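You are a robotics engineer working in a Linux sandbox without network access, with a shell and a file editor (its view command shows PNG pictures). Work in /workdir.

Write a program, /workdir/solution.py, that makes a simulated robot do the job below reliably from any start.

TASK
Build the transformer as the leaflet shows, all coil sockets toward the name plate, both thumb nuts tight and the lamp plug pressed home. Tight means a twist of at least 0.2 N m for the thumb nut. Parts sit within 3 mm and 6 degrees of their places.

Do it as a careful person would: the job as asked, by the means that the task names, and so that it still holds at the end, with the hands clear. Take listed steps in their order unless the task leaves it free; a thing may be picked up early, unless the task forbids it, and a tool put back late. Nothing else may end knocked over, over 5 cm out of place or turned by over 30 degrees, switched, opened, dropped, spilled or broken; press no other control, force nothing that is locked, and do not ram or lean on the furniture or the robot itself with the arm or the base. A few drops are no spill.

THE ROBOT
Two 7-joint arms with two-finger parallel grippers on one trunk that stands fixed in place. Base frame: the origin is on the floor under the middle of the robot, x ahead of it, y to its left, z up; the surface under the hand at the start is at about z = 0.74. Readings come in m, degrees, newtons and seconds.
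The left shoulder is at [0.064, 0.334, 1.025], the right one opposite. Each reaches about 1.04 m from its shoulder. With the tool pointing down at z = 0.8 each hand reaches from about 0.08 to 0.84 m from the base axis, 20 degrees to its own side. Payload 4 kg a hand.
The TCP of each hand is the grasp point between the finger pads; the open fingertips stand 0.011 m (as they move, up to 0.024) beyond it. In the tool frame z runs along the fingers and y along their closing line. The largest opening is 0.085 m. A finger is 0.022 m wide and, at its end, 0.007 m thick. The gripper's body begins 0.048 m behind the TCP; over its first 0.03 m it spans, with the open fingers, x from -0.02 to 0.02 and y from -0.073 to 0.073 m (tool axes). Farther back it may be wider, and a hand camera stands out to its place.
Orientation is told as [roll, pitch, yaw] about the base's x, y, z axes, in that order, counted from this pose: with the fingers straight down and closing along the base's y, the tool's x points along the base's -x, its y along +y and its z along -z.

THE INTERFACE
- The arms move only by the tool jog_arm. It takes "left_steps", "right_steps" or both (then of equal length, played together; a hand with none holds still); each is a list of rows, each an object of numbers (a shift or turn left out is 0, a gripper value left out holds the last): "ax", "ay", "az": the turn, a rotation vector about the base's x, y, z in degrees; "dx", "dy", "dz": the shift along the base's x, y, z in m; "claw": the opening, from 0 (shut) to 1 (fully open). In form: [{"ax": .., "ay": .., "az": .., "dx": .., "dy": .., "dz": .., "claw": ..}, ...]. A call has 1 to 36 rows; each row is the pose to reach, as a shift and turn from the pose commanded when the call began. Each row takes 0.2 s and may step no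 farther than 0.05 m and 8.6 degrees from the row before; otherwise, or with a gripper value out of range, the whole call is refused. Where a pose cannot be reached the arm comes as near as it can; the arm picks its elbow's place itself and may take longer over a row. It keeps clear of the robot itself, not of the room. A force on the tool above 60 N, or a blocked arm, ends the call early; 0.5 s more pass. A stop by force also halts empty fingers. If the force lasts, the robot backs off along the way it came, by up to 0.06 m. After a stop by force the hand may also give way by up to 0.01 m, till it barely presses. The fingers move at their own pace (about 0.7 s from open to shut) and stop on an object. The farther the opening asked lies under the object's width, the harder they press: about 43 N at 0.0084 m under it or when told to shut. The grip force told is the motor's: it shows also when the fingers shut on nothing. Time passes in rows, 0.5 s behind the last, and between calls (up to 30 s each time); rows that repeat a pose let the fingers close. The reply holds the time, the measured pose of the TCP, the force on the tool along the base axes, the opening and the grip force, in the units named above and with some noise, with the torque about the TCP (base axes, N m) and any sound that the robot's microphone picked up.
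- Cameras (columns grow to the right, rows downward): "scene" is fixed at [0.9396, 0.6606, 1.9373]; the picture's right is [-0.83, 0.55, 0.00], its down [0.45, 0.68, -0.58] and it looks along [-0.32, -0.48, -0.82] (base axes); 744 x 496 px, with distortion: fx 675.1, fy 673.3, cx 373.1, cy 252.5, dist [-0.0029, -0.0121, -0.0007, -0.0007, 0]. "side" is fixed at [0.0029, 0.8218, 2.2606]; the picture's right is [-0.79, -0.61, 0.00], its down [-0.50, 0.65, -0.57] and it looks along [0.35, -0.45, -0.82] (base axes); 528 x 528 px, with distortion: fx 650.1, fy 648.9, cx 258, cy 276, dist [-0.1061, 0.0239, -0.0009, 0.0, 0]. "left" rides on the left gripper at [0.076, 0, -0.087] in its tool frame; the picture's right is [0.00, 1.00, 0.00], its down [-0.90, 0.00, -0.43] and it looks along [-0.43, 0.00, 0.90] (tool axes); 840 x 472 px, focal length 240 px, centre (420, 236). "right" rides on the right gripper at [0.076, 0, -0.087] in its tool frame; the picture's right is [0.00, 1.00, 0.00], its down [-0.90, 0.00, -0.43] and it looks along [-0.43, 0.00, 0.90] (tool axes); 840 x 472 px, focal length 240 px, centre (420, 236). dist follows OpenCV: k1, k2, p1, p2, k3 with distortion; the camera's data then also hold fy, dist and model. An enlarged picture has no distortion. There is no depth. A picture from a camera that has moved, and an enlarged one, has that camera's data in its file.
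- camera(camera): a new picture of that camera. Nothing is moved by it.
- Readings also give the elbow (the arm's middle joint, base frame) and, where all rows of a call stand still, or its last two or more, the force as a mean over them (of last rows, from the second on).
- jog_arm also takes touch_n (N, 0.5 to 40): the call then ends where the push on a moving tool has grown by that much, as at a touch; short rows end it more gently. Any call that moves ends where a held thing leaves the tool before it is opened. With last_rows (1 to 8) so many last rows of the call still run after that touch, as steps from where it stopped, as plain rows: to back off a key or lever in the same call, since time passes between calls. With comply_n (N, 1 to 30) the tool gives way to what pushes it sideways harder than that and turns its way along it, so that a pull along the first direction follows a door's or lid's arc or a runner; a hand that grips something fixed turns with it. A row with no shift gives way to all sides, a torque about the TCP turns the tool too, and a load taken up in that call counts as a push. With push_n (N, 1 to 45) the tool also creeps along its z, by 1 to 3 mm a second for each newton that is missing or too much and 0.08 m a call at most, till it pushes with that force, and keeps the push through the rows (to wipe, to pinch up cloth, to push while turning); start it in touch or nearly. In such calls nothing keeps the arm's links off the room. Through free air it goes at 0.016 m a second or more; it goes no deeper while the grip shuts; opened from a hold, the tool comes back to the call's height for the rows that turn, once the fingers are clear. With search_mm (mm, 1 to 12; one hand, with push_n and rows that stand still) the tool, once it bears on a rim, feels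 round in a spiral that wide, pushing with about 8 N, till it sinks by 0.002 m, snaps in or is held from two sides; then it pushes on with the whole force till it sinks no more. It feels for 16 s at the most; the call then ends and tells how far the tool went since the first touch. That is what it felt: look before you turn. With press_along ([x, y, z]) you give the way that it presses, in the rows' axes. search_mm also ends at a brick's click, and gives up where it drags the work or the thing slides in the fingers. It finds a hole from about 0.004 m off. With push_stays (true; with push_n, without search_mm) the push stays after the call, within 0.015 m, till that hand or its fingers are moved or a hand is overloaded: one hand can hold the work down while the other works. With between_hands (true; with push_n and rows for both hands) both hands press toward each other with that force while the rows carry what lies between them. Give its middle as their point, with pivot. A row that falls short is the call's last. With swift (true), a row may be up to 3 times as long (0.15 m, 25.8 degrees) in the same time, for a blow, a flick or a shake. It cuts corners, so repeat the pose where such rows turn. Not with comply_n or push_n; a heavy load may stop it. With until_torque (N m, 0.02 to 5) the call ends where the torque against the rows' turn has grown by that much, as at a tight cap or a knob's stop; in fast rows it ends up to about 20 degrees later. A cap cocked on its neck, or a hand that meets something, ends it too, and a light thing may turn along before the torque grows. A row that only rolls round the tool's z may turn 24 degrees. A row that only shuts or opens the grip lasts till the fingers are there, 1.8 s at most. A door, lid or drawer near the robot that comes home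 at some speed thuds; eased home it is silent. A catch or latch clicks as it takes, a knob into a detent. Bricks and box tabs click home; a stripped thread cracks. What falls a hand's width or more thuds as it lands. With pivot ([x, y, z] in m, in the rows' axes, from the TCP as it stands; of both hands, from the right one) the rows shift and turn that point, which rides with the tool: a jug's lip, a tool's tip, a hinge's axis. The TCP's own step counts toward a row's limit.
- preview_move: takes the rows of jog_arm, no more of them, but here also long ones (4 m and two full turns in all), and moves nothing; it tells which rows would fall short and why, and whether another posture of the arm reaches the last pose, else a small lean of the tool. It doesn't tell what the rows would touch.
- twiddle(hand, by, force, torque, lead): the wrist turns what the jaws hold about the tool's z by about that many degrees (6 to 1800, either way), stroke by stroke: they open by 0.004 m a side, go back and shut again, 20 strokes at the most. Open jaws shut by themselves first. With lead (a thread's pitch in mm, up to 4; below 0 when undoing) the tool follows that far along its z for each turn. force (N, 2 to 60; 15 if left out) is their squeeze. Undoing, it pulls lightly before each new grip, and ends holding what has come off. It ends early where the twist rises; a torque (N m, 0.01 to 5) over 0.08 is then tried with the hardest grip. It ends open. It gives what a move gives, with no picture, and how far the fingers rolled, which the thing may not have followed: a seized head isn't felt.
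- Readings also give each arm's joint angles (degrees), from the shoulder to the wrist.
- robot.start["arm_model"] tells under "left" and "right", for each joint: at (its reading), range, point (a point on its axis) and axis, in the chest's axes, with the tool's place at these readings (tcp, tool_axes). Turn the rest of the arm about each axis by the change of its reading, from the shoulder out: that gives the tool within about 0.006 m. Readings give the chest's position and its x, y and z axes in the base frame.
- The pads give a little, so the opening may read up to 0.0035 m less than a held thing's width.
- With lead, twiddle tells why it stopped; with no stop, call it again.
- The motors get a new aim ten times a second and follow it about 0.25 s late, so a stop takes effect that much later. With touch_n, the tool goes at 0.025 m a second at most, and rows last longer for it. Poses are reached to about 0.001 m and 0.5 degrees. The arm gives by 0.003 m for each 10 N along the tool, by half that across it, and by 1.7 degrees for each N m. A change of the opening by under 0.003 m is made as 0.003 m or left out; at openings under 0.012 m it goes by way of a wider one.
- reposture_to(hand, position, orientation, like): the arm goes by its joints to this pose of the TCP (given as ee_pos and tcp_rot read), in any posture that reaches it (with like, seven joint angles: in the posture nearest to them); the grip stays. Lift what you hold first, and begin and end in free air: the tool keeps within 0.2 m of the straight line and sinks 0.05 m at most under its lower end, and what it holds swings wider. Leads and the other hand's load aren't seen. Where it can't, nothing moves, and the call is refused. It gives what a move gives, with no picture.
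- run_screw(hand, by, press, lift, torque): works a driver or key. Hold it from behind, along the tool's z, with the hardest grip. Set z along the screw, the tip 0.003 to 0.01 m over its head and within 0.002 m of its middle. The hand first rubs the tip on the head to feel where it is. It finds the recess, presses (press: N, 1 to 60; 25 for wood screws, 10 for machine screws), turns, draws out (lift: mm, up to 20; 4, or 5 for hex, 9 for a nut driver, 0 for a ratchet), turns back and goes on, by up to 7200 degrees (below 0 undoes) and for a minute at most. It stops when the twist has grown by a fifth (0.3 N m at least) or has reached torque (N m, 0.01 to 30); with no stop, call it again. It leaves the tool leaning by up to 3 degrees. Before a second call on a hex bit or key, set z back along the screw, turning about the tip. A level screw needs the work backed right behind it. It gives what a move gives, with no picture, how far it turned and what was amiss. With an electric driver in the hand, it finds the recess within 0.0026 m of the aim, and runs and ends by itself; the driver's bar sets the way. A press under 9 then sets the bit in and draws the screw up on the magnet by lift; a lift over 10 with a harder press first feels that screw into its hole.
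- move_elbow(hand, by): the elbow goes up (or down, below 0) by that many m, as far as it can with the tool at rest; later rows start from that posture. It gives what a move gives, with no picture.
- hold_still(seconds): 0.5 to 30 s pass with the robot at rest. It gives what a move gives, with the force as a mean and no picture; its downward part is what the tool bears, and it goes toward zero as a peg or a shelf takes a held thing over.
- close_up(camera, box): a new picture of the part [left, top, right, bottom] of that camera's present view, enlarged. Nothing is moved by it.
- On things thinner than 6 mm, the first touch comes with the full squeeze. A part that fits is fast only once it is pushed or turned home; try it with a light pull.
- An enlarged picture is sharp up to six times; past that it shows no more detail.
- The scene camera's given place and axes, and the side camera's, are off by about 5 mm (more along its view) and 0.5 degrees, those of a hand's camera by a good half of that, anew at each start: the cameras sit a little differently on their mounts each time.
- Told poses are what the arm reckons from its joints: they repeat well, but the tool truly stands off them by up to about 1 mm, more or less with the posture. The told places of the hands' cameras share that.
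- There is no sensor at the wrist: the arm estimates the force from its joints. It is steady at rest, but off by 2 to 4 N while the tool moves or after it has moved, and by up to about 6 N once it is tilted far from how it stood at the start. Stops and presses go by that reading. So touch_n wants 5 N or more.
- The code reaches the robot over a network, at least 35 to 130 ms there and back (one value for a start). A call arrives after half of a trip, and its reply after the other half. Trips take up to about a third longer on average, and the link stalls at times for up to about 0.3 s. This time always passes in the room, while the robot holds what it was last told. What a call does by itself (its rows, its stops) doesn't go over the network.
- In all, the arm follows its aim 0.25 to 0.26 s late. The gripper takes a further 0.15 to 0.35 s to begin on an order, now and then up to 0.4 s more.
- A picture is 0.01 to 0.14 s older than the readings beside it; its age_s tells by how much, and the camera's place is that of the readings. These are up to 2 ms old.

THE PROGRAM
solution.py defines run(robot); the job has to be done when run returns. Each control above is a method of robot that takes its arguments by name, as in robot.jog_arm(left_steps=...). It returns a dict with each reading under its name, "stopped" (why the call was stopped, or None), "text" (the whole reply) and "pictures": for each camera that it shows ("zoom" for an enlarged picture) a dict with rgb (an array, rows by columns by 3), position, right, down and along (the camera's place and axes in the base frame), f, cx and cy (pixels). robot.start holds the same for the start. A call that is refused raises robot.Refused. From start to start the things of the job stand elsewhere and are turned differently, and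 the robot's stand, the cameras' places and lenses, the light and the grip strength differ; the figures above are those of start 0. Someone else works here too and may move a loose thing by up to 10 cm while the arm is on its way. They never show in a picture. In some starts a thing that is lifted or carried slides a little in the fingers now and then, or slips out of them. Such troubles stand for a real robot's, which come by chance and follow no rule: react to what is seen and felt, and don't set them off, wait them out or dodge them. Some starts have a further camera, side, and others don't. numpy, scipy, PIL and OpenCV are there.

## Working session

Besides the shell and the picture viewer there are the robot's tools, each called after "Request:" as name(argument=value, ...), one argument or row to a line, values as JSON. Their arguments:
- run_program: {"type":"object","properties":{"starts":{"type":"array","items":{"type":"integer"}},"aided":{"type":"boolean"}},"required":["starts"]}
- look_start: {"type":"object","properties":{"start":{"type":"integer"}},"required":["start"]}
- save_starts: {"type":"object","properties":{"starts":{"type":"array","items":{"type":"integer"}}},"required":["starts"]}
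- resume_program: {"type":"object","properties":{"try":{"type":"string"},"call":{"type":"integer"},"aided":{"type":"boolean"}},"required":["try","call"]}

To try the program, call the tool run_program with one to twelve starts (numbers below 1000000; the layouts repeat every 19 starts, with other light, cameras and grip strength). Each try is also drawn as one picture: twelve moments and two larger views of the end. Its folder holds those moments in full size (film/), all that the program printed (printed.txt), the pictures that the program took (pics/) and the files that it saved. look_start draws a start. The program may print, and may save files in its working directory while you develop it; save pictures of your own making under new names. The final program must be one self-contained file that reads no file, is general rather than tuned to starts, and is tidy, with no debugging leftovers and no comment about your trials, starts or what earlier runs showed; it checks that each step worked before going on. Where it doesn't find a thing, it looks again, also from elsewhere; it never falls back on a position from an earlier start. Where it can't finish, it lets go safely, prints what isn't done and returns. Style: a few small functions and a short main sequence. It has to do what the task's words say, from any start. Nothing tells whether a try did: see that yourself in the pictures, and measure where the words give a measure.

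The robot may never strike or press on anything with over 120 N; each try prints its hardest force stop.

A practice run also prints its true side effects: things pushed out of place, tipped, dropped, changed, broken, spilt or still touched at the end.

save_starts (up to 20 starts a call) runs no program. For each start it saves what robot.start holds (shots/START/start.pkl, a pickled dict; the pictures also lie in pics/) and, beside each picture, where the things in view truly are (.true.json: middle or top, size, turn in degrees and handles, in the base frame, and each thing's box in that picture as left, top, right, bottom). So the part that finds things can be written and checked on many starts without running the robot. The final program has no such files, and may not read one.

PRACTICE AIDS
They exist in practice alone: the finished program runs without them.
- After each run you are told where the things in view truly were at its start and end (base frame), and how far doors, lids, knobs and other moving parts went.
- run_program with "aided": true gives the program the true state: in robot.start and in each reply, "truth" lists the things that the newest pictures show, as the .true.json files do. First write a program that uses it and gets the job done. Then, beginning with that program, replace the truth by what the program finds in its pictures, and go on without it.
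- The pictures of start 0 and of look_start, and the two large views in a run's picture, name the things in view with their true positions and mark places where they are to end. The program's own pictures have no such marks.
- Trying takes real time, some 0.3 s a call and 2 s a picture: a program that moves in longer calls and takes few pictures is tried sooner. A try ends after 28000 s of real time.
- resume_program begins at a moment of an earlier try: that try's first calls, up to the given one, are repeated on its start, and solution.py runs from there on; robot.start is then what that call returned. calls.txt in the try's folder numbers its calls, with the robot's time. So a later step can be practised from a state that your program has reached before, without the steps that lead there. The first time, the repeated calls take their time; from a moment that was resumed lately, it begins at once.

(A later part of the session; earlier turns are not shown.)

```bash
cd /workdir && cat src/1_geometry.py src/2_*.py
```

```text
"""Builds the demountable transformer: core, three coils, yoke, clamp bar, two thumb nuts, lamp plug.

Things are found by colour in wide pictures of the hand cameras and measured by fitting their edges in
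enlarged ones. Poses are 4x4 matrices in m, angles are in degrees, shapes are given in mm.
"""
from collections import namedtuple
from functools import lru_cache
from itertools import product

import cv2
import numpy as np
from scipy.ndimage import maximum_filter1d, uniform_filter1d
from scipy.spatial.transform import Rotation

MM = 0.001
X, Y, Z = np.eye(3)


class Setback(Exception):
    """A step did not work out; it may be tried again."""


# ---------------------------------------------------------------- geometry

def frame(at=(0, 0, 0), turn=(0, 0, 0)):
    """A pose from a place and a rotation vector."""
    pose = np.eye(4)
    pose[:3, :3] = cv2.Rodrigues(np.radians(np.asarray(turn, float)))[0]
    pose[:3, 3] = at
    return pose


def inv(pose):
    return np.linalg.inv(pose)


def carry(pose, points):
    return np.asarray(points) @ pose[:3, :3].T + pose[:3, 3]


def raised(pose, by):
    return frame(by * Z) @ pose


def nudged(pose, by):
    """The pose shifted (mm) and turned about its own origin, both along the outer axes."""
    return frame(pose[:3, 3] + by[:3] * MM, by[3:6]) @ frame(-pose[:3, 3]) @ pose


def turn_of(pose):
    return Rotation.from_matrix(pose[:3, :3]).as_rotvec(degrees=True)


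def apart(a, b):
    """Distance and angle between two poses."""
    return np.linalg.norm(a[:3, 3] - b[:3, 3]), np.linalg.norm(turn_of(inv(a) @ b))


def unit(v):
    return v / np.maximum(np.linalg.norm(v, axis=-1, keepdims=True), 1e-12)


def wrap(angle):
    return (angle + 180) % 360 - 180


def heading(v):
    return np.degrees(np.arctan2(v[1], v[0]))


def box(x0, x1, y0, y1, z0, z1):
    """An upright prism: its outline counter-clockwise, its foot and its top."""
    (x0, x1), (y0, y1) = sorted((x0, x1)), sorted((y0, y1))
    return np.array([(x0, y0), (x1, y0), (x1, y1), (x0, y1)]) * MM, z0 * MM, z1 * MM


def rod(x, y, radius, z0, z1):
    angles = np.linspace(0, 2 * np.pi, 20, endpoint=False)
    return np.c_[x + radius * np.cos(angles), y + radius * np.sin(angles)] * MM, z0 * MM, z1 * MM


def prism_planes(outline, z0, z1):
    out = unit(np.roll(outline, -1, 0) - outline) @ [[0, -1], [1, 0]]
    return np.vstack([np.c_[out, np.zeros(len(out)), -(out * outline).sum(1)], [0, 0, -1, z0], [0, 0, 1, -z1]])


def prism_edges(outline, z0, z1, pitch, most):
    """Points along the edges of a prism, their directions, and the normals of their two faces."""
    normals, rows = prism_planes(outline, z0, z1)[:-2, :3], []
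    for i, (corner, after) in enumerate(zip(outline, np.roll(outline, -1, 0))):
        lines = [((*corner, z1), (*after, z1), Z)]
        if z1 > z0:
            lines += [((*corner, z0), (*after, z0), -Z), ((*corner, z0), (*corner, z1), normals[i - 1])]
        for a, b, other in lines:
            way = np.subtract(b, a)
            count = np.clip(round(np.linalg.norm(way) / pitch), 1, most)
            rows += [(a + way * (k + 0.5) / count, unit(way), normals[i], other) for k in range(count)]
    return np.array(rows).transpose(1, 0, 2)


class Shape:
    """Upright prisms: solids with crisp edges, flat marks on them, and bulk whose edges are too vague to fit.

    grain is the width (mm) of a pattern on its faces that must not be taken for edges, and most is how many
    points an edge may have, so that long edges don't outvote short ones.
    """

    def __init__(self, solids, marks=(), bulk=(), grain=0.4, most=16):
        prisms, self.grain = [*solids, *bulk], grain
        planes = [prism_planes(*prism) for prism in prisms]
        self.planes, self.firsts = np.vstack(planes), np.cumsum([0] + [len(p) for p in planes[:-1]])
        self.hulls = [np.array([(*c, z) for c in outline for z in (z0, z1)]) for outline, z0, z1 in prisms]
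        self.skin = np.vstack(self.hulls + [prism_edges(*prism, 5 * MM, 99)[0] for prism in prisms if len(prism[0]) < 9]
                              + [np.linspace(h[0::2].mean(0), h[1::2].mean(0), 20) for h in self.hulls])
        self.low, self.high = self.skin.min(0), self.skin.max(0)
        self.middle, self.radius = (self.low + self.high) / 2, np.linalg.norm(self.high - self.low) / 2
        edges = [self.exposed(prism_edges(*prism, 1.5 * MM, most)) for prism in solids]
        edges += [prism_edges(*mark, 1.5 * MM, most) for mark in marks]
        self.points, self.tangents, self.side_a, self.side_b = np.hstack([np.zeros((4, 0, 3))] + edges)

    def exposed(self, edges):
        """Drops the edge points that lie flush with another prism or inside it."""
        points, _, a, b = edges
        filled = sum(self.distance(points + 0.2 * MM * side) < 0 for side in (a - b, b - a, a + b))
        return edges[:, (filled % 2 == 0) | ((a * b).sum(1) > 0.5) & (filled < 3)]

    def distance(self, points):
        heights = points @ self.planes[:, :3].T + self.planes[:, 3]
        return np.maximum.reduceat(heights, self.firsts, axis=1).min(1)

    def hides(self, points, eye):
        """Which points have this shape between them and the eye."""
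        heights = points @ self.planes[:, :3].T + self.planes[:, 3] + 0.05 * MM
        slopes = (eye - points) @ self.planes[:, :3].T + 1e-12
        enter = np.maximum.reduceat(np.where(slopes < 0, -heights / slopes, 0), self.firsts, axis=1)
        leave = np.minimum.reduceat(np.where(slopes > 0, -heights / slopes, 1), self.firsts, axis=1)
        return ((np.maximum(enter, 0) < leave) & (leave < 1)).any(1)

    def seen_from(self, eye):
        """The edge points in view; of a round wall only its outline counts."""
        rays = eye - self.points
        round_wall = (self.side_a * self.side_b).sum(1) > 0.5
        seen = ~round_wall | ((rays * self.side_a).sum(1) * (rays * self.side_b).sum(1) < 0)
        seen[seen] = ~self.hides(self.points[seen], eye)
        return seen


def clearance(shape, pose, things, table=0.0):
    """How near a shape comes to the table or any of the things (shape, pose), counted up to 0.04 m."""
    least = min(0.04, (shape.skin @ pose[2, :3]).min() + pose[2, 3] - table)
    for other, place in things:
        for a, b, between in ((shape, other, inv(place) @ pose), (other, shape, inv(pose) @ place)):
            middle = carry(between, a.middle)
            if np.linalg.norm(middle - np.clip(middle, b.low, b.high)) > a.radius + max(least, 0):
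                break
            points = carry(between, a.skin)
            points = points[((points > b.low - least) & (points < b.high + least)).all(1)]
            if len(points):
                least = min(least, b.distance(points).min())
    return least


# ---------------------------------------------------------------- the kit
# The base's origin is on the table between its studs, with the name plate toward -x. A part's axes
# are the base's when it is built in. Its rests are the ways in which it can lie, the usual one first;
# its twins are the turns that leave it looking the same.

Kind = namedtuple("Kind", "shape colour rests twins pinches", defaults=((), ()))
Step = namedtuple("Step", "kind seat slide proud", defaults=(0,))
BOTH = (-1, 1)
LEVEL, HALF_TURN = frame(), frame(turn=180 * Z)
ON_SIDE, ON_BACK, UPSIDE_DOWN = frame(turn=90 * X), frame(turn=90 * Y), frame(turn=180 * X)


def pinch(x, y, z, axis, width):
    """Where the jaws can take a part: the middle between them, their closing line and their opening."""
    return np.array([x, y, z]) * MM, axis, width * MM


def coil(colour, height, front, label, sockets=()):
    marks = [box(-10.75, 10.75, -10.75, 10.75, z, z) for z in (0, height)]
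    marks += [(np.array([(-front, -20.2), (-front, 20.2)]) * MM, *np.array(label) * MM), *sockets]
    shape = Shape([box(-24, 24, -24, 24, z, z + 2.3) for z in (0, height - 2.3)] + [box(-front, -24, -24, 24, 0, height)],
                  marks, [box(-24, 21, -21, 21, 2.3, height - 2.3)])
    pinches = [pinch(12 - front / 2, 0, height / 2, X, 24 + front), pinch(-38 if sockets else 0, 0, height / 2, Y, 48)]
    return Kind(shape, colour, [LEVEL, ON_SIDE, inv(ON_SIDE), ON_BACK, inv(ON_BACK), UPSIDE_DOWN], [LEVEL], pinches)


def base_shape():
    solids, marks = [box(-61, 47, -99, 99, 0, 12)], [box(-60, -45.7, -60, 60, 12.2, 12.2)]
    for s in BOTH:
        solids += [box(t * 12.2, t * 22.8, s * 20.1, s * 55.7, 12, 32) for t in BOTH]
        solids += [box(-10.4, 10.4, s * 45.4, s * 55.7, 12, 32), rod(0, s * 82, 5.4, 12, 104), rod(0, s * 82, 2.85, 104, 125)]
        marks += [rod(0, s * 112, 4.5, 7.7, 7.7)]
    return Shape(solids, marks, [box(-12, 12, -123, 123, 0, 4)], most=50)


BASE = Kind(base_shape(), "grey", [LEVEL], [LEVEL])
HOLDER = Kind(Shape([box(-20, 20, -30, 30, 0, 20)]), "tan", [LEVEL], [LEVEL, HALF_TURN])
LEAFLET = Shape([], bulk=[(np.array([(-0.005, 0), (0.19, 0), (0.125, 0.275)]), -0.22, 0.22)])  # its z lies level
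CORE = Kind(Shape([box(-10, 10, -45, 45, 0, 20)] + [box(-10, 10, s * 25, s * 45, 20, 71) for s in BOTH],
                  [box(-9.7, 9.7, s * 26.2, s * 43.8, 72, 72) for s in BOTH], grain=1.3),
            "dark", [LEVEL, ON_BACK], [LEVEL, HALF_TURN],
            [pinch(0, 0, 16, X, 20)] + [pinch(0, s * 35, 40, Y, 20) for s in BOTH])
RED, GREEN = coil("red", 48, 31, (14.2, 21.5)), coil("green", 24, 31, (14.2, 21.5))
YELLOW = coil("yellow", 24, 52, (7.3, 16.7), [rod(-40, s * 9.5, 4.3, 24.3, 24.3) for s in BOTH])
YOKE = Kind(Shape([box(-10, 10, -45, 45, 0, 20)], grain=1.3), "dark", [LEVEL], [LEVEL, HALF_TURN], [pinch(0, 0, 12, X, 20)])
BAR = Kind(Shape([box(-11, 11, -95, 95, 0, 10)], [rod(0, s * 82, 3.85, 10, 10) for s in BOTH]),
           "light", [LEVEL], [LEVEL, HALF_TURN], [pinch(0, y, 5, X, 22) for y in (0, 25, -25)])
NUT = Kind(Shape([rod(0, 0, 12.4, 4.2, 14), rod(0, 0, 7.5, 0, 4.2)], [rod(0, 0, 3.4, z, z) for z in (0, 14)]), "dark",
           [LEVEL, ON_BACK, UPSIDE_DOWN], [frame(turn=angle * Z) for angle in range(0, 360, 30)],
           [pinch(0, 0, 11, frame(turn=angle * Z)[:3, 0], 26) for angle in range(0, 180, 30)])
PLUG = Kind(Shape([box(-8.7, 8.7, -18.9, 18.9, 0, 20)] + [rod(0, s * 9.5, 1.9, -14.5, 0) for s in BOTH],
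                  bulk=[rod(0, 0, 5.5, 20, 35)]),
            "light", [inv(ON_BACK), ON_SIDE], [LEVEL, HALF_TURN], [pinch(0, 0, 14, Y, 38)])

# In the leaflet's order: each part's seat (mm from the base's origin), how far it slides to get there,
# and how much of that is left to screwing or pressing.
STEPS = {
    "core": Step(CORE, (0, 0, 12), 20),
    "red coil": Step(RED, (0, 35, 32), 52),
    "green coil": Step(GREEN, (0, -35, 32), 52),
    "yellow coil": Step(YELLOW, (0, -35, 56), 28),
    "yoke": Step(YOKE, (0, 0, 84), 0),
    "clamp bar": Step(BAR, (0, 0, 104), 22),
    "left nut": Step(NUT, (0, 82, 114), 12, 6),
    "right nut": Step(NUT, (0, -82, 114), 12, 6),
    "lamp plug": Step(PLUG, (-40, -35, 80), 15, 9),
}


def seat_of(name):
    return frame(np.array(STEPS[name].seat) * MM)


def lying(shape, rest, at, yaw):
    """The pose of a shape that rests on the table with its middle over a point of it."""
    centred = frame(turn=yaw * Z) @ rest @ frame(-shape.middle)
    return frame(at - carry(centred, shape.skin)[:, 2].min() * Z) @ centred


# ---------------------------------------------------------------- the hand, in its tool frame

OPEN = 0.085
DOWN = frame(turn=180 * Y)
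CAMERA = frame((0.07635, 0, -0.08675), -25.55 * Y) @ frame(turn=90 * Z)
PAD_AXES = frame(turn=90 * X)
PAD_OUTLINE = np.array([(-11, -26.3), (11, -26.3), (11, 7), (9.8, 9.8), (7, 11), (-7, 11), (-9.8, 9.8), (-11, 7)]) * MM
PADS = Shape([(PAD_OUTLINE, 42.65 * MM, 49.25 * MM), (PAD_OUTLINE, -49.25 * MM, -42.65 * MM)], most=30)


def tool(at, yaw=0.0, pitch=0.0):
    """A pose of the hand: fingers down, pitched about their closing line, then turned about the upright."""
    return frame(at, yaw * Z) @ frame(turn=pitch * Y) @ DOWN


def fingertip(gap):
    """How far the fingertips stand beyond the TCP; they swing forward as they close."""
    return np.sqrt(0.0575**2 - (gap / 2 - 0.0055)**2) - 0.033


@lru_cache(None)
def hand_shape(gap_mm):
    tip, half = fingertip(gap_mm * MM) / MM, gap_mm / 2
    bulk = [box(-20, 20, -73, 73, -100, -48), box(-41, 41, -41, 41, -300, -100), box(-61, -30, -18, 18, -136, -88),
            box(40, 108, -16, 16, -135, -88), box(40, 92, -46, 46, -190, -140)]
    for s in BOTH:
        bulk += [box(-7, 7, s * half, s * (half + 7), tip - 4, tip), box(-11, 11, s * half, s * (half + 7), tip - 40, tip - 3),
                 box(-8, 8, s * (half + 6), s * (half + 15), tip - 42, tip - 6),
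                 box(-17, 17, s * half, s * (half + 32), tip - 55, tip - 38),
                 box(-20, 20, s * min(half, 12), s * max(half + 32, 56), -50, tip - 53)]
    return Shape([], bulk=bulk)


def hand(gap):
    return hand_shape(round(min(gap, OPEN) / MM))
```

```bash
cd /workdir && cat src/3_*.py src/4_*.py
```

```text
# ---------------------------------------------------------------- measuring by edges

Sight = namedtuple("Sight", "view shape place covers")
Fit = namedtuple("Fit", "pose quality evidence")
TICK = 0.1


def camera_pose(picture):
    pose = frame(picture["position"])
    pose[:3, :3] = Rotation.from_matrix(np.c_[picture["right"], picture["down"], picture["along"]]).as_matrix()
    return pose


class View:
    """A picture of a hand's camera, with the true pose of that camera and of the hand."""

    def __init__(self, picture, mount, gap):
        self.rgb, self.f = np.asarray(picture["rgb"], np.float32), picture["f"]
        self.centre = np.array([picture["cx"], picture["cy"]]) - 0.5
        self.hand = camera_pose(picture) @ inv(CAMERA)
        self.pose = self.hand @ mount
        self.fingers = (hand(gap), self.hand)
        shade = cv2.GaussianBlur(np.log(self.rgb + 25), (0, 0), 0.8)
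        self.tone = 2 * shade - shade.mean(2, keepdims=True)

    def pixels(self, points):
        local = carry(inv(self.pose), points)
        return self.f * local[..., :2] / np.maximum(local[..., 2:], 0.01) + self.centre

    def on_level(self, pixels, z):
        """Where the rays through these pixels meet a level plane."""
        rays = np.concatenate([(pixels - self.centre) / self.f, np.ones_like(pixels[..., :1])], -1) @ self.pose[:3, :3].T
        return self.pose[:3, 3] + rays * (z - self.pose[2, 3]) / np.minimum(rays[..., 2:], -1e-3)


def trace(sight, x, reach):
    """For each edge point in view: how it moves across its edge with x (mm), and the picture's edges around it."""
    view, shape, place, covers = sight
    pose, eye = place(x), view.pose[:3, 3]
    seen = np.flatnonzero(shape.seen_from(carry(inv(pose), eye)))
    for cover, at in covers:
        seen = seen[~cover.hides(carry(inv(at) @ pose, shape.points[seen]), carry(inv(at), eye))]
    spots = view.pixels(carry(pose, shape.points[seen]))
    inside = ((spots > 4) & (spots < np.array(view.rgb.shape[1::-1]) - 5)).all(1)
    points, tangents, spots = shape.points[seen[inside]], shape.tangents[seen[inside]], spots[inside]
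    ticks = np.arange(-reach, reach + TICK / 2, TICK)
    if not len(points):
        return np.zeros((0, len(x))), np.zeros((0, len(ticks)))
    along = unit(view.pixels(carry(pose, points + 0.1 * MM * tangents)) - spots)
    across, scale = along @ [[0, -1], [1, 0]], view.f * MM / carry(inv(view.pose) @ pose, points)[:, 2:]
    slopes = np.array([((view.pixels(carry(place(x + 0.01 * e), points)) - spots) * across / scale).sum(1) / 0.01
                       for e in np.eye(len(x))]).T
    width = round(max(shape.grain, 1.5 / np.median(scale)) / TICK)
    offsets = (np.arange(len(ticks) + 2 * width - 1) - width + 0.5) * TICK - reach
    lines = spots[:, None] + (across * scale)[:, None] * offsets[:, None]
    profiles = sum(cv2.remap(view.tone, (lines + aside * (along * scale)[:, None]).astype(np.float32), None,
                             cv2.INTER_LINEAR, borderMode=cv2.BORDER_REPLICATE) for aside in (-0.5, 0, 0.5)) / 3
    sums = np.pad(np.cumsum(profiles, 1), ((0, 0), (1, 0), (0, 0)))
    steps = np.linalg.norm(sums[:, 2 * width:] - 2 * sums[:, width:-width] + sums[:, :-2 * width], axis=2) / width
    peaks = steps == maximum_filter1d(steps, 2 * (width // 2) + 1, axis=1)
    peaks[:, [0, -1]] = False
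    return slopes, peaks * steps**2 / (steps**2 + 0.15**2)


def gather(sights, x, reach):
    slopes, ridges = zip(*(trace(sight, x, reach) for sight in sights))
    return np.vstack(slopes), np.vstack(ridges)


def search(sights, x, spread):
    """The x near the given one that puts most edge points on edges of the pictures."""
    reach = 12
    slopes, ridges = gather(sights, x, reach)
    if len(slopes) < 20:
        return x
    keep = slice(None, None, 1 + len(slopes) // 350)
    slopes, ridges, random = slopes[keep], ridges[keep], np.random.default_rng(0)
    blur = int(np.clip(np.median(np.linalg.norm(slopes * spread, axis=1)) / 8, 0.2, 0.6) / TICK) * 2 + 1
    ridges = np.pad(uniform_filter1d(maximum_filter1d(ridges, blur, axis=1), blur, axis=1), ((0, 0), (1, 1)))
    tries = random.normal(size=(4000, len(x))) * spread
    for scatter in (0.25, 0.1, 0.04, 0):
        ticks = np.clip(np.rint((tries @ slopes.T + reach) / TICK).astype(int) + 1, 0, ridges.shape[1] - 1)
        scores = ridges[np.arange(len(slopes)), ticks].mean(1) - 0.003 * ((tries / spread)**2).sum(1)
        best = tries[np.argsort(-scores)[:40]]
        tries = np.vstack([best, np.repeat(best, 25, 0) + random.normal(size=(1000, len(x))) * spread * scatter])
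    return x + best[0]


def settle(sights, x, spread, slacks=(0.6, 0.4, 0.25, 0.2)):
    """Pulls the edge points onto the nearest edges; gives x and the share of the points that lie on one."""
    for slack in slacks:
        reach = round(3 * slack, 1)
        slopes, ridges = gather(sights, x, reach)
        if len(slopes) < 20:
            return x, 0.0
        ticks = np.arange(ridges.shape[1]) * TICK - reach
        pulls = ridges * np.exp(-0.5 * (ticks / slack)**2)
        weights = pulls.max(1) * 8 * len(sights) / len(slopes) / 0.1**2
        x = x + np.linalg.solve(slopes.T * weights @ slopes + np.diag(1 / spread**2),
                                slopes.T @ (weights * ticks[pulls.argmax(1)]) - x / spread**2)
    return x, ridges[:, abs(ticks) < 0.35].max(1).mean()


def fit(sights, spread):
    """Finds the x that lays the shapes' edges on the pictures', starting from 0 with this spread."""
    spread = np.asarray(spread, float)
    found = search(sights, search(sights, 0 * spread, spread), np.minimum(spread, spread / 4 + 0.2))
    return max((settle(sights, x, spread) for x in (found, 0 * spread)), key=lambda result: result[1])


def fit_pose(views, shape, pose, spread, covers=(), axes=LEVEL):
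    """Fits a shape whose pose is given in these axes, free to shift (mm) along and turn about them by the spread.

    Each edge point that lies near an edge of a picture adds to the evidence, and each other one takes from it.
    """
    def moved(x):
        return nudged(pose @ frame(shape.middle), x) @ frame(-shape.middle)

    sights = [Sight(view, shape, lambda x: axes @ moved(x), [view.fingers, *covers]) for view in views]
    x, quality = fit(sights, spread)
    return Fit(moved(x), quality, (gather(sights, x, 0.9)[1].max(1) - 0.4).sum())


def best_fit(views, shape, guesses, spread, covers=(), axes=LEVEL):
    return max((fit_pose(views, shape, guess, spread, covers, axes) for guess in guesses), key=lambda found: found.evidence)


# ---------------------------------------------------------------- finding by colour

REGION = np.array([(0.03, 0, 0), (0.37, 0.53, 0)])  # middle and half size of the work area, from the base


def silhouette(view, things, corner=(0, 0), size=None):
    mask = np.zeros(view.rgb.shape[:2] if size is None else size, np.uint8)
    for shape, pose in things:
        for hull in shape.hulls:
            points = carry(pose, hull)
            if carry(inv(view.pose), points)[:, 2].min() > 0.01:
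                outline = cv2.convexHull(np.rint((view.pixels(points) - corner) * 16).astype(np.int32))
                cv2.fillConvexPoly(mask, outline, 1, shift=4)
    return mask


def grown(mask, pixels):
    return cv2.dilate(mask.astype(np.uint8), np.ones((2 * pixels + 1,) * 2, np.uint8)) > 0


def open_table(view, base, things):
    """The pixels that show the table round the base, with neither the fingers nor these things before it."""
    rows, columns = view.rgb.shape[:2]
    points = view.on_level(np.dstack(np.mgrid[1.5:rows:4, 1.5:columns:4][::-1]), base[2, 3])
    shut = (abs(points - base[:3, 3] - REGION[0]) > REGION[1])[..., :2].any(2)
    for shape, pose in [view.fingers, *things]:
        shut |= shape.hides(carry(inv(pose), points.reshape(-1, 3)), carry(inv(pose), view.pose[:3, 3])).reshape(shut.shape)
    return ~grown(cv2.resize(shut.astype(np.uint8), (columns, rows), interpolation=cv2.INTER_NEAREST), 3)


def colour_masks(view, area):
    """Sorts the pixels of an area by colour; midway between the blue mat and the wood counts as neutral."""
    shade = np.log(cv2.GaussianBlur(view.rgb, (0, 0), 0.7) + 3)
    table = shade[area & (abs(shade @ [-0.5, 1, -0.5]) < 0.15)]
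    warmth = table @ [1, 0, -1]
    cold, warm = np.percentile(warmth, [5, 85])
    shade -= (np.median(table[warmth < cold + 0.15], 0) + np.median(table[abs(warmth - warm) < 0.15], 0)) / 2
    warmth, green, light = shade @ [1, 0, -1], shade @ [-0.5, 1, -0.5], shade.mean(2)
    neutral, copper = (warmth > -0.25) & (warmth < 0.22) & (abs(green) < 0.15), (warmth > 0.95) & (green < 0.15)
    masks = {"red": (warmth > 0.4) & (green < -0.2), "green": (warmth < 0.3) & (green > 0.2),
             "yellow": (warmth > 0.6) & (green > 0.2), "light": neutral & (light > 0.12),
             "tan": (warmth > 0.58) & (warmth < 1.1) & (abs(green - 0.06) < 0.1) & (light > -0.6),
             "grey": (warmth > -0.3) & (warmth < 0.22) & (abs(green) < 0.15),
             "dark": neutral & (light < 0.05) | (light < -0.55) & (abs(warmth - 0.25) < 0.5) & (abs(green) < 0.15)}
    for colour in ("red", "green", "yellow"):
        masks[colour] |= copper & grown(masks[colour], 12)
    return {colour: cv2.morphologyEx((mask & area).astype(np.uint8), cv2.MORPH_OPEN, np.ones((3, 3)))
            for colour, mask in masks.items()}


def match_outline(view, mask, blob, shape, pose):
    """Slides a shape's silhouette over a blob; gives how well it is filled and ringed by other colours, and where."""
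    middle = carry(pose, shape.middle)
    spots = view.pixels(carry(pose, np.vstack(shape.hulls)))
    corner = np.floor(spots.min(0)) - 5
    size = (np.ceil(spots.max(0)) + 6 - corner).astype(int)
    inner = silhouette(view, [(shape, pose)], corner, size[::-1]) > 0
    inner &= ~grown(~inner, 1) | (np.indices(inner.shape).sum(0) % 2 == 0)
    ring = grown(inner, 4) & ~grown(inner, 1)
    low = blob[:2] - size // 2
    window = cv2.getRectSubPix(mask, tuple((blob[2:4] + size).tolist()), tuple((low + (blob[2:4] + size - 1) / 2).tolist()))
    _, score, _, best = cv2.minMaxLoc(cv2.matchTemplate(window, np.float32(inner / inner.sum() - ring / ring.sum()), cv2.TM_CCORR))
    return score, frame(view.on_level(view.pixels(middle) + low + best - corner, middle[2]) - middle) @ pose


def spot(view, mask, kind, rest, table):
    """The poses (score, pose) at which a thing of this kind would explain a blob of its colour."""
    shape, found = kind.shape, []
    _, _, blobs, centres = cv2.connectedComponentsWithStats(mask)
    mask = np.pad(mask[1:-1, 1:-1], 1).astype(np.float32)
    yaws = np.arange(0, 360 / len(kind.twins) if abs(rest[2, 2]) > 0.5 else 360, 7.5)
    for blob, centre in zip(blobs[1:], centres[1:]):
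        at = view.on_level(centre, lying(shape, rest, table * Z, 0)[2] @ [*shape.middle, 1]) * [1, 1, 0] + table * Z
        if 0.3 < blob[4] / max(1, silhouette(view, [(shape, lying(shape, rest, at, 0))]).sum()) < 8:
            found.append(max((match_outline(view, mask, blob, shape, lying(shape, rest, at, yaw)) for yaw in yaws),
                             key=lambda match: match[0]))
    return found


def agreement(looks, kind, pose):
    """How well a thing at this pose is filled by its colour and ringed by others, in all these pictures."""
    counts = np.zeros(4)
    for view, area, masks in looks:
        inner = silhouette(view, [(kind.shape, pose)]) > 0
        parts = inner & area, grown(inner, 4) & ~grown(inner, 1) & area
        counts += [masks[kind.colour][part].sum() for part in parts] + [part.sum() for part in parts]
    return counts[0] / (counts[2] + 30) - counts[1] / (counts[3] + 30)


def sheet_foot(view, mask, table):
    """The length and the pose of the edge that a large light sheet turns to the robot."""
    outlines = cv2.findContours(mask, cv2.RETR_EXTERNAL, cv2.CHAIN_APPROX_SIMPLE)[0]
    sheets = cv2.drawContours(np.zeros_like(mask), outlines, -1, 1, cv2.FILLED)
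    sheets = cv2.findNonZero(cv2.morphologyEx(sheets, cv2.MORPH_OPEN, np.ones((25, 25))))
    if sheets is None:
        return 0, None
    corners = view.on_level(cv2.convexHull(sheets)[:, 0].astype(float), table)
    lines = [frame(a, (heading(b - a) - 90) * Z) for a, b in zip(corners, np.roll(corners, -1, 0))]
    line = max(lines, key=lambda line: line[0, 0] > 0.9 and np.ptp(along_foot(line, corners)))
    ends = along_foot(line, corners)
    return np.ptp(ends) * (line[0, 0] > 0.9), line @ frame((ends.min() + ends.max()) / 2 * Y, 90 * X)


def along_foot(line, corners):
    local = carry(inv(line), corners)
    return local[local[:, 0] < 0.012, 1]


# ---------------------------------------------------------------- the arms

UPPER_ARM, FOREARM, WRIST = 0.421, 0.314, 0.3095
SPAN = UPPER_ARM + FOREARM - 0.006
TABLE = 0.74


class Arm:
    def __init__(self, robot, name, side):
        self.robot, self.name, self.side, self.state = robot, name, side, robot.start
        self.shoulder = np.add(robot.start["chest position"], robot.start["arm_model"][name]["point"][1])
        self.wide = robot.start["pictures"][name]
        self.bias = (camera_pose(self.wide) @ inv(CAMERA))[:3, 3] - self.read("ee_pos")
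        self.mount = CAMERA
        self.base = frame((0.6, 0, TABLE))  # where this arm reckons the transformer's base; at first only where to look
        self.home = tool((0.3, 0.46 * side, TABLE + 0.31), 180)

    def read(self, key):
        return np.array(self.state[f"{self.name}_{key}"], float)

    @property
    def pose(self):
        turn = Rotation.from_euler("xyz", self.read("tcp_rot"), degrees=True).as_rotvec(degrees=True)
        return frame(self.read("ee_pos") + self.bias, turn) @ DOWN

    @property
    def gap(self):
        return float(self.read("finger_gap"))

    @property
    def parked(self):
        return apart(self.pose, self.home)[0] < 0.02

    @property
    def twisted(self):
        """Whether the joints have drifted far from the posture with the elbow up."""
        return abs(self.read("joint angles") - self.posture(self.pose)).max() > 60

    def grips(self, width):
        return self.read("finger_force") > 8 and -0.004 < self.gap - width < 0.002

    def to_wrist(self, pose):
        return carry(pose, -WRIST * Z) - self.shoulder

    def posture(self, pose):
        """The joint angles for a pose, with the elbow up."""
        line = self.to_wrist(pose)
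        span = np.clip(np.linalg.norm(line), 0.2, SPAN)
        elbow = np.arccos((span**2 - UPPER_ARM**2 - FOREARM**2) / (2 * UPPER_ARM * FOREARM))
        lift, elbow = np.degrees([np.arccos(unit(line)[2]) - np.arcsin(FOREARM * np.sin(elbow) / span), elbow])
        wrist = inv(frame(turn=heading(line) * Z) @ frame(turn=(lift + elbow) * Y)) @ pose
        roll, bend, spin = heading(wrist[:2, 2]), np.degrees(np.arccos(wrist[2, 2])), -heading(wrist[2, :2])
        return np.array([-self.side * heading(line), lift, 0, elbow, self.side * roll, bend, self.side * spin])

    def leeway(self, point):
        """How far a point stays inside the work area on this arm's side; beyond it there may be a wall."""
        return REGION[1, 1] - self.side * (point[1] - self.base[1, 3])

    def reaches(self, pose):
        line, (roll, bend, spin) = self.to_wrist(pose), abs(self.posture(pose)[4:])
        return (0.28 < np.linalg.norm(line) < SPAN and self.leeway(self.shoulder + line) > 0
                and roll < 110 and 15 < bend < 112 and spin < 168)

    def drawn_in(self, pose):
        """The pose, moved level toward the shoulder as far as needed to be within reach."""
        line = self.to_wrist(pose)
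        excess = np.linalg.norm(line[:2]) - np.sqrt(SPAN**2 - line[2]**2)
        return frame(-max(excess, 0) * unit(line * [1, 1, 0])) @ pose

    def line(self, start, goal, step=0.04):
        """Poses on the straight way to the goal, turning the way round that the wrist can take."""
        ends = []
        for pose in (start, goal):
            yaw, outward = heading(pose[:, 1]) - 90, heading(self.to_wrist(pose))
            lean = turn_of(inv(tool(pose[:3, 3], yaw)) @ pose)
            ends.append(np.r_[pose[:3, 3], outward + wrap(yaw + 180 - outward) - 180, lean])
        change = ends[1] - ends[0]
        if abs(wrap(change[3])) < 20:
            change[3] = wrap(change[3])
        count = int(max(np.linalg.norm(change[:3]) / step, np.linalg.norm(change[3:]) / 7.5)) + 1
        between = ends[0] + np.outer(np.arange(1, count + 1) / count, change)
        return [tool(p[:3], p[3]) @ frame(turn=p[4:]) for p in between]

    def call(self, control, **arguments):
        try:
            self.state = getattr(self.robot, control)(**arguments)
        except self.robot.Refused as refusal:
            raise Setback(f"the {self.name} arm refused: {refusal}") from refusal
        return self.state["stopped"]

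    def play(self, poses, gap=None, start=None, **options):
        """Plays poses as the rows of a call; tells why the robot stopped, if it did."""
        start, rows = self.pose if start is None else start, []
        for pose in poses:
            move = np.r_[pose[:3, 3] - start[:3, 3], turn_of(pose @ inv(start))]
            rows.append(dict(zip(("dx", "dy", "dz", "ax", "ay", "az"), move.tolist())))
            if gap is not None:
                rows[-1]["claw"] = float(np.clip(gap / OPEN, 0, 1))
        return self.call("jog_arm", **{self.name + "_steps": rows}, **options)

    def follow(self, poses, gap=None):
        """Goes through free air and makes sure that it got there.

        The elbow swings out as the hand turns: the less leeway it has, the shorter the calls, till it is raised again.
        """
        start, ahead, stopped = self.pose, poses + poses[-1:] * 3, None
        swing = 0.04 if max(pose[2, 2] for pose in poses) > -0.95 else 0.015
        while ahead and not stopped:
            rows = ahead[:int(np.clip(self.leeway(self.read("elbow")) / swing, 2, 22))]
            stopped = self.play(rows, gap, start)
            start, ahead = rows[-1], ahead[len(rows):]
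            if not stopped and len(ahead) > 3 and self.leeway(self.read("elbow")) < 2 * swing:
                stopped = self.call("move_elbow", hand=self.name, by=0.3)
        distance, angle = apart(self.pose, poses[-1])
        if stopped or distance > 0.006 or angle > 2.5:
            raise Setback(f"the {self.name} hand didn't get through: {stopped or 'it fell short'}")

    def go(self, goal, step=0.03):
        self.follow([self.drawn_in(pose) for pose in self.line(self.pose, goal, step)])

    def set_gap(self, gap):
        self.play([self.pose] * 4, gap)

    def straighten(self, goal):
        """Goes to a pose high in free air by the joints, so as to arrive with the elbow up."""
        angles = Rotation.from_matrix((goal @ DOWN)[:3, :3]).as_euler("xyz", degrees=True)
        self.call("reposture_to", hand=self.name, position=(goal[:3, 3] - self.bias).tolist(),
                  orientation=angles.tolist(), like=self.posture(goal).tolist())

    def untwist(self):
        """Takes the hand up and into the open, as far as it goes in this posture, and straightens the arm there."""
        self.call("move_elbow", hand=self.name, by=0.3)
        middle = tool((0.48, 0.2 * self.side, TABLE + 0.35), 180)
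        for share in (Z, 1):
            self.play(self.line(self.pose, frame((middle - self.pose)[:3, 3] * share) @ self.pose))
        if self.pose[2, 3] > TABLE + 0.2:
            self.straighten(middle)

    def look(self, points=None):
        """A picture of this hand's camera, enlarged on these points if there are any."""
        if points is None:
            return View(self.robot.camera(camera=self.name)["pictures"][self.name], self.mount, self.gap)
        wide, local = self.wide, carry(inv(self.pose @ self.mount), points)
        size = np.array(wide["rgb"].shape[1::-1])
        spots = np.clip(wide["f"] * local[:, :2] / np.maximum(local[:, 2:], 0.01) + [wide["cx"], wide["cy"]], 0, size)
        half = size / 2 * np.clip(((np.ptp(spots, axis=0) + 30) / size).max(), 1 / 6, 0.8)
        middle = np.clip((spots.min(0) + spots.max(0)) / 2, half, size - half)
        reply = self.robot.close_up(camera=self.name, box=[int(edge) for edge in (*middle - half, *middle + half)])
        return View(reply["pictures"]["zoom"], self.mount, self.gap)
```

```bash
cd /workdir && cat src/5_*.py src/6_*.py
```

```text
# ---------------------------------------------------------------- the bench

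VIEWPOINTS = (0.17, 0.06, 0.28)  # how far to its side a hand stands to look the table over
MARGIN = 0.02
SLIDE = 0.01  # a load is given this much more room below it, as it may slide in the fingers


class Bench:
    """What is known of the table: what is built on the base, and where the other things lie."""

    def __init__(self, robot):
        self.arms = [Arm(robot, "left", 1), Arm(robot, "right", -1)]
        self.built = {}  # poses in the base's axes
        self.loose = {}
        self.leaflet = self.holder = None
        self.held = None  # the name and the grasp of the part in a hand
        self.blanks = []  # a part's name and a pose at which a close look didn't find it

    def standing(self, arm):
        """The base and what is built on it."""
        return [(BASE.shape, arm.base)] + [(STEPS[name].kind.shape, arm.base @ pose) for name, pose in self.built.items()]

    def things(self, arm, without=None):
        others = [(LEAFLET, self.leaflet), (HOLDER.shape, self.holder)]
        others += [(STEPS[name].kind.shape, pose) for name, pose in self.loose.items() if name != without]
        return self.standing(arm) + [(shape, pose) for shape, pose in others if pose is not None]

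    def room(self, arm, pose, gap, load):
        """The free space round the hand and round its load, a list of (shape, pose in the hand)."""
        things = self.things(arm)
        bodies = [(hand(gap), pose)] + [(shape, raised(pose @ hold, -SLIDE)) for shape, hold in load]
        return min(clearance(shape, at, things, arm.base[2, 3]) for shape, at in bodies)

    def clear(self, arm, pose, gap=OPEN, load=()):
        """The pose, raised till the hand is well clear of everything."""
        while pose[2, 3] < arm.base[2, 3] + 0.45:
            lack = MARGIN - self.room(arm, arm.drawn_in(pose), gap, load)
            if lack < 0:
                return arm.drawn_in(pose)
            pose = raised(pose, lack + 0.003)
        raise Setback(f"the {arm.name} hand has no room")

    def travel(self, arm, goal, gap=None, load=()):
        """Takes the hand up, over everything on the way and down to the goal; the other hand makes way first."""
        for other in self.arms:
            if other is not arm:
                self.park(other)
        self.cross(arm, goal, gap, load)

    def park(self, arm):
        if not arm.parked:
            self.cross(arm, arm.home, OPEN, ())

    def cross(self, arm, goal, gap, load):
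        """Follows the straight way, raised wherever something is near it; a load stays low till it has to climb."""
        if arm.twisted and not load:
            arm.untwist()
        start = arm.pose
        way = [start] + arm.line(start, goal, 0.02)
        if load:
            way = [raised(pose, min(start[2, 3], goal[2, 3]) - pose[2, 3]) for pose in way]
        heights = maximum_filter1d([self.clear(arm, pose, max(gap or 0, arm.gap), load)[2, 3] for pose in way], 3)
        corners = [start] + [raised(pose, z - pose[2, 3]) for pose, z in zip(way, heights)] + [goal]
        arm.follow([arm.drawn_in(pose) for a, b in zip(corners, corners[1:]) for pose in arm.line(a, b, 0.025)], gap)


def colour_looks(views, base, things):
    areas = [open_table(view, base, things) for view in views]
    return [(view, area, colour_masks(view, area)) for view, area in zip(views, areas) if area.sum() > 5000]


def sightings(looks, kind, table, fallen=False):
    """The places where a thing of this kind may lie, each with a score of up to 1."""
    return [((score + agreement(looks, kind, pose)) / 2 - 0.03 * (rest is not kind.rests[0]), pose)
            for view, _, masks in looks for rest in kind.rests[:None if fallen else 1]
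            for score, pose in spot(view, masks[kind.colour], kind, rest, table)]


def overlook(bench, arm, aside):
    """Wide pictures of the near and the far half of the table on this arm's side."""
    views = []
    for ahead, pitch in ((0.46, 0), (0.66, 15)):
        bench.travel(arm, tool((ahead, aside * arm.side, arm.base[2, 3] + 0.3), 180, pitch), OPEN)
        views.append(arm.look())
    return views


def find_base(bench, arm, views):
    table = arm.base[2, 3]
    feet = [sheet_foot(view, masks["light"], table) for view, _, masks in colour_looks(views, arm.base, [])]
    length, leaflet = max(feet, key=lambda foot: foot[0])
    if length > (0.15 if bench.leaflet is None else 0.39):
        bench.leaflet = leaflet
    found = sightings(colour_looks(views, arm.base, bench.things(arm)[1:]), BASE, table)
    score, pose = max(found, key=lambda sighting: sighting[0], default=(0, None))
    if score < 0.55:
        raise Setback("the base isn't seen")
    arm.base = pose


def calibrate(bench, arm):
    """Measures how the camera sits on the hand and where the base is, from the finger pads and the base."""
    shots = []
    for yaw in (90, -90):
        bench.travel(arm, tool(arm.base[:3, 3] + (-0.03, 0, 0.2), yaw), OPEN)
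        shots += [(arm.look(carry(arm.pose @ PAD_AXES, PADS.skin)), PADS), (arm.look(carry(arm.base, BASE.shape.skin)), BASE.shape)]

    def sight(view, shape):
        def place(x):
            pose = view.hand @ PAD_AXES if shape is PADS else nudged(arm.base, x[6:])
            return view.pose @ inv(view.hand @ nudged(arm.mount, x[:6])) @ pose

        view.pose = view.hand @ arm.mount
        return Sight(view, shape, place, [] if shape is PADS else [view.fingers])

    def refine(some, spread):
        x, quality = fit([sight(*shot) for shot in some], spread)
        arm.mount, arm.base = nudged(arm.mount, x[:6]), nudged(arm.base, x[6:])
        return quality

    refine(shots[::2], (4, 4, 4, 0.3, 0.3, 0.3) + (0.01,) * 6)
    arm.base = fit_pose([sight(*shots[1]).view], BASE.shape, arm.base, (7, 7, 2, 0.1, 0.1, 4)).pose
    if refine(shots, (1, 1, 1, 0.4, 0.4, 0.4, 2, 2, 2, 0.1, 0.1, 0.6)) < 0.3:
        raise Setback("the base can't be measured")


def find_parts(bench, arm, views, sought=None):
    """Shares out what the pictures show among the lamp's holder and the parts that are not yet built in.

    The sought part may have fallen over. It is the last to be given a place that suits another part just as well.
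    """
    table, found = arm.base[2, 3], {}
    looks = colour_looks(views, arm.base, bench.standing(arm) + [(LEAFLET, bench.leaflet)] * (bench.leaflet is not None))
    kinds = {name: step.kind for name, step in STEPS.items() if name not in bench.built} | {"holder": HOLDER}
    offers = [(score - 0.001 * (name == sought), name, pose) for name, kind in kinds.items()
              for score, pose in sightings(looks, kind, table, name == sought)]
    for score, name, pose in sorted(offers, key=lambda offer: -offer[0]):
        taken = [(kinds[other].shape, place) for other, place in found.items()]
        blank = any(other == name and apart(pose, place)[0] < 0.02 for other, place in bench.blanks)
        if score > 0.4 and name not in found and not blank and clearance(kinds[name].shape, raised(pose, -0.004), taken) > -0.003:
            found[name] = pose
    if not sought and "right nut" in found and "left nut" in found:
        found["right nut"], found["left nut"] = sorted((found["left nut"], found["right nut"]), key=lambda pose: pose[1, 3])
    bench.holder = found.pop("holder", bench.holder)
    bench.loose = found


def look_again(bench, sought, aside):
    arms = sorted(bench.arms, key=lambda arm: arm.parked)
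    find_parts(bench, arms[0], [view for arm in arms for view in overlook(bench, arm, aside)], sought)


def base_as_seen(bench, arm, view, covers):
    """The base's pose by this picture of it and of what is built on it."""
    things = bench.standing(arm)

    def sight(shape, pose):
        others = [view.fingers, *covers] + [thing for thing in things if thing[0] is not shape]
        return Sight(view, shape, lambda x: nudged(arm.base, x) @ inv(arm.base) @ pose, others)

    return nudged(arm.base, fit([sight(*thing) for thing in things], (0.6, 0.6, 0.4, 0.08, 0.08, 0.15))[0])


def get_bearings(bench, arm):
    """Finds the base and sets the arm's camera by it; gives the wide pictures that showed it."""
    for aside in VIEWPOINTS:
        try:
            views = overlook(bench, arm, aside)
            find_base(bench, arm, views)
            calibrate(bench, arm)
        except Setback as setback:
            print(setback)
            arm.mount = CAMERA
            continue
        for view in views:
            view.pose = view.hand @ arm.mount
        return views
    raise Setback("the base can't be found")


def take_stock(bench):
    """Finds the base and the parts, looking from elsewhere while some are missing."""
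    for arm in bench.arms:
        arm.straighten(arm.home)
    find_parts(bench, bench.arms[-1], [view for arm in bench.arms for view in get_bearings(bench, arm)])
    for aside in VIEWPOINTS[1:]:
        if len(bench.loose) < len(STEPS):
            look_again(bench, None, aside)


# ---------------------------------------------------------------- choosing grasps

Grasp = namedtuple("Grasp", "arm pose hold width")  # the hand's pose, and the part's pose in the hand
BITE = 0.008  # how far the fingertips reach past a pinch, as a rule
STEEP = -0.45  # the fingers must point down at least this much
TIPS_GAP = 0.012
# Styles of grasp: the pitch about the closing line, the lean out of the pads' plane, the bite, and the least
# height of the fingers over the table. The greater height clears the base's plate.
SQUARE = [(pitch, 0, BITE, 0.002) for pitch in (0, 10, -10, 20, -20, 30, -30, 45, -45, 60, -60)] + [(0, 0, BITE, 0.0135)]
AWKWARD = [(pitch, lean, bite, floor) for pitch, _, _, floor in SQUARE
           for lean, bite in ((0, BITE), (0, BITE / 2), (8, BITE), (-8, BITE), (16, BITE), (-16, BITE))]


def grasps(bench, name, pose, styles):
    """The ways within reach to take a part that lies at this pose, the plainest first."""
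    kind, found = STEPS[name].kind, []
    top = carry(pose, kind.shape.skin)[:, 2].max()
    for arm, (point, axis, width), turn in product(bench.arms, kind.pinches, (90, -90)):
        line, table = pose[:3, :3] @ axis, arm.base[2, 3]
        for pitch, lean, bite, floor in styles if abs(line[2]) < 0.3 else ():
            square, leant = (tool(carry(pose, point), heading(line) + turn, pitch) @ frame(turn=angle * X)
                             @ frame((bite - fingertip(width)) * Z) for angle in (0, lean))
            lift = max(0, floor - clearance(hand(width), leant, [], table))
            at = raised(leant, lift)
            if lift < floor + 0.006 and top > table + floor + 0.003 and arm.reaches(at) and arm.reaches(raised(at, 0.04)):
                way, angle = apart(arm.pose, at)
                second = point is not kind.pinches[0][0] and kind is not NUT
                cost = abs(pitch) / 20 + abs(lean) / 4 + (bite < BITE) + floor * 100 + second + way + angle / 500
                found.append((cost, Grasp(arm, at, inv(raised(square, lift)) @ pose, width)))
    return [grasp for _, grasp in sorted(found, key=lambda entry: entry[0])]


def opening(bench, name, grasp, part, at):
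    """How wide the hand can open round a part and on its way down to it; None if there is no room."""
    things = bench.things(grasp.arm, name) + [(STEPS[name].kind.shape, part)]
    for gap in (min(OPEN, grasp.width + 0.018), grasp.width + 0.008):
        if all(clearance(hand(gap), raised(at, up), things) > (gap - grasp.width) / 8 for up in (0, 0.015, 0.04)):
            return gap


def can_put(bench, name, grasp, goal, slide=0):
    at = goal @ inv(grasp.hold)
    return (at[2, 2] < STEEP and grasp.arm.reaches(at) and grasp.arm.reaches(raised(at, slide * MM + 0.015))
            and clearance(hand(grasp.width), at, [], grasp.arm.base[2, 3]) > 0.001 and opening(bench, name, grasp, goal, at))


def seat_for(bench, name, grasp):
    """The part's pose in its seat, turned so that this grasp can put it there; None if it can't."""
    step, arm = STEPS[name], grasp.arm
    seats = [arm.base @ seat_of(name) @ twin for twin in step.kind.twins]
    for seat in sorted(seats, key=lambda seat: abs(arm.posture(seat @ inv(grasp.hold))[6])):
        if (step.kind is not NUT or grasp.hold[2, 2] < -0.995) and can_put(bench, name, grasp, seat, step.slide):
            return seat


def stages(bench, name, rest):
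    """Poses on free spots before the base in which a part may be laid down, the nearest first."""
    base, shape = bench.arms[0].base, STEPS[name].kind.shape
    post = Shape([], bulk=[rod(0, 0, shape.radius / MM, 0, 60)])
    offsets = sorted(product(np.arange(-0.25, 0.01, 0.04), np.arange(-0.32, 0.33, 0.04)), key=lambda offset: np.hypot(*offset))
    places = [base[:3, 3] + (*offset, 0) for offset in offsets]
    places = [at for at in places if clearance(post, frame(at), bench.things(bench.arms[0], name)) > 0.025]
    return [lying(shape, rest, at, yaw) for at in places[:12:2] for yaw in range(0, 360, 45)]


def plan(bench, name, pose, rests):
    """How to take a part and where to: its seat, or else a free spot and one of these rests that lead on to it."""
    for grasp in grasps(bench, name, pose, SQUARE):
        seat = seat_for(bench, name, grasp)
        if seat is not None and opening(bench, name, grasp, pose, grasp.pose):
            return grasp, seat
    for index, rest in enumerate(rests):
        spots = stages(bench, name, rest)
        leads_on = lru_cache(None)(lambda spot: plan(bench, name, spots[spot], rests[:index]))
        for grasp in grasps(bench, name, pose, AWKWARD):
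            if (rest @ inv(grasp.hold))[2, 2] < STEEP and opening(bench, name, grasp, pose, grasp.pose):
                for spot, stage in enumerate(spots):
                    if can_put(bench, name, grasp, stage) and leads_on(spot):
                        return grasp, stage


def plan_drag(bench, name):
    """The arm, its pose with the fingertips on top of a part, and the shift that draws the part into the open."""
    kind, pose = STEPS[name].kind, bench.loose[name]
    things = bench.things(bench.arms[0], name)
    top = carry(pose, kind.shape.middle) * [1, 1, 0] + carry(pose, kind.shape.skin)[:, 2].max() * Z

    def room(shape, at, shift):
        return [clearance(shape, frame(shift * share) @ at, things) for share in (0, 0.1, 0.3, 0.6, 1)]

    shift = max((frame(turn=angle * Z)[:3, 0] * 0.045 for angle in range(0, 360, 30)),
                key=lambda shift: np.prod(np.maximum(room(kind.shape, pose, shift)[1:], 0)))
    poses = [tool(top, yaw, pitch) @ frame(-fingertip(TIPS_GAP) * Z) for pitch in (0, 15, -15, 30, -30) for yaw in range(0, 360, 30)]
    for at, arm in product(poses, sorted(bench.arms, key=lambda arm: arm.parked)):
        if arm.reaches(at) and arm.reaches(frame(shift) @ at) and min(room(hand(TIPS_GAP), at, shift)) > 0.006:
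            return arm, at, shift
    raise Setback(f"the {name} can't be taken as it lies")
```

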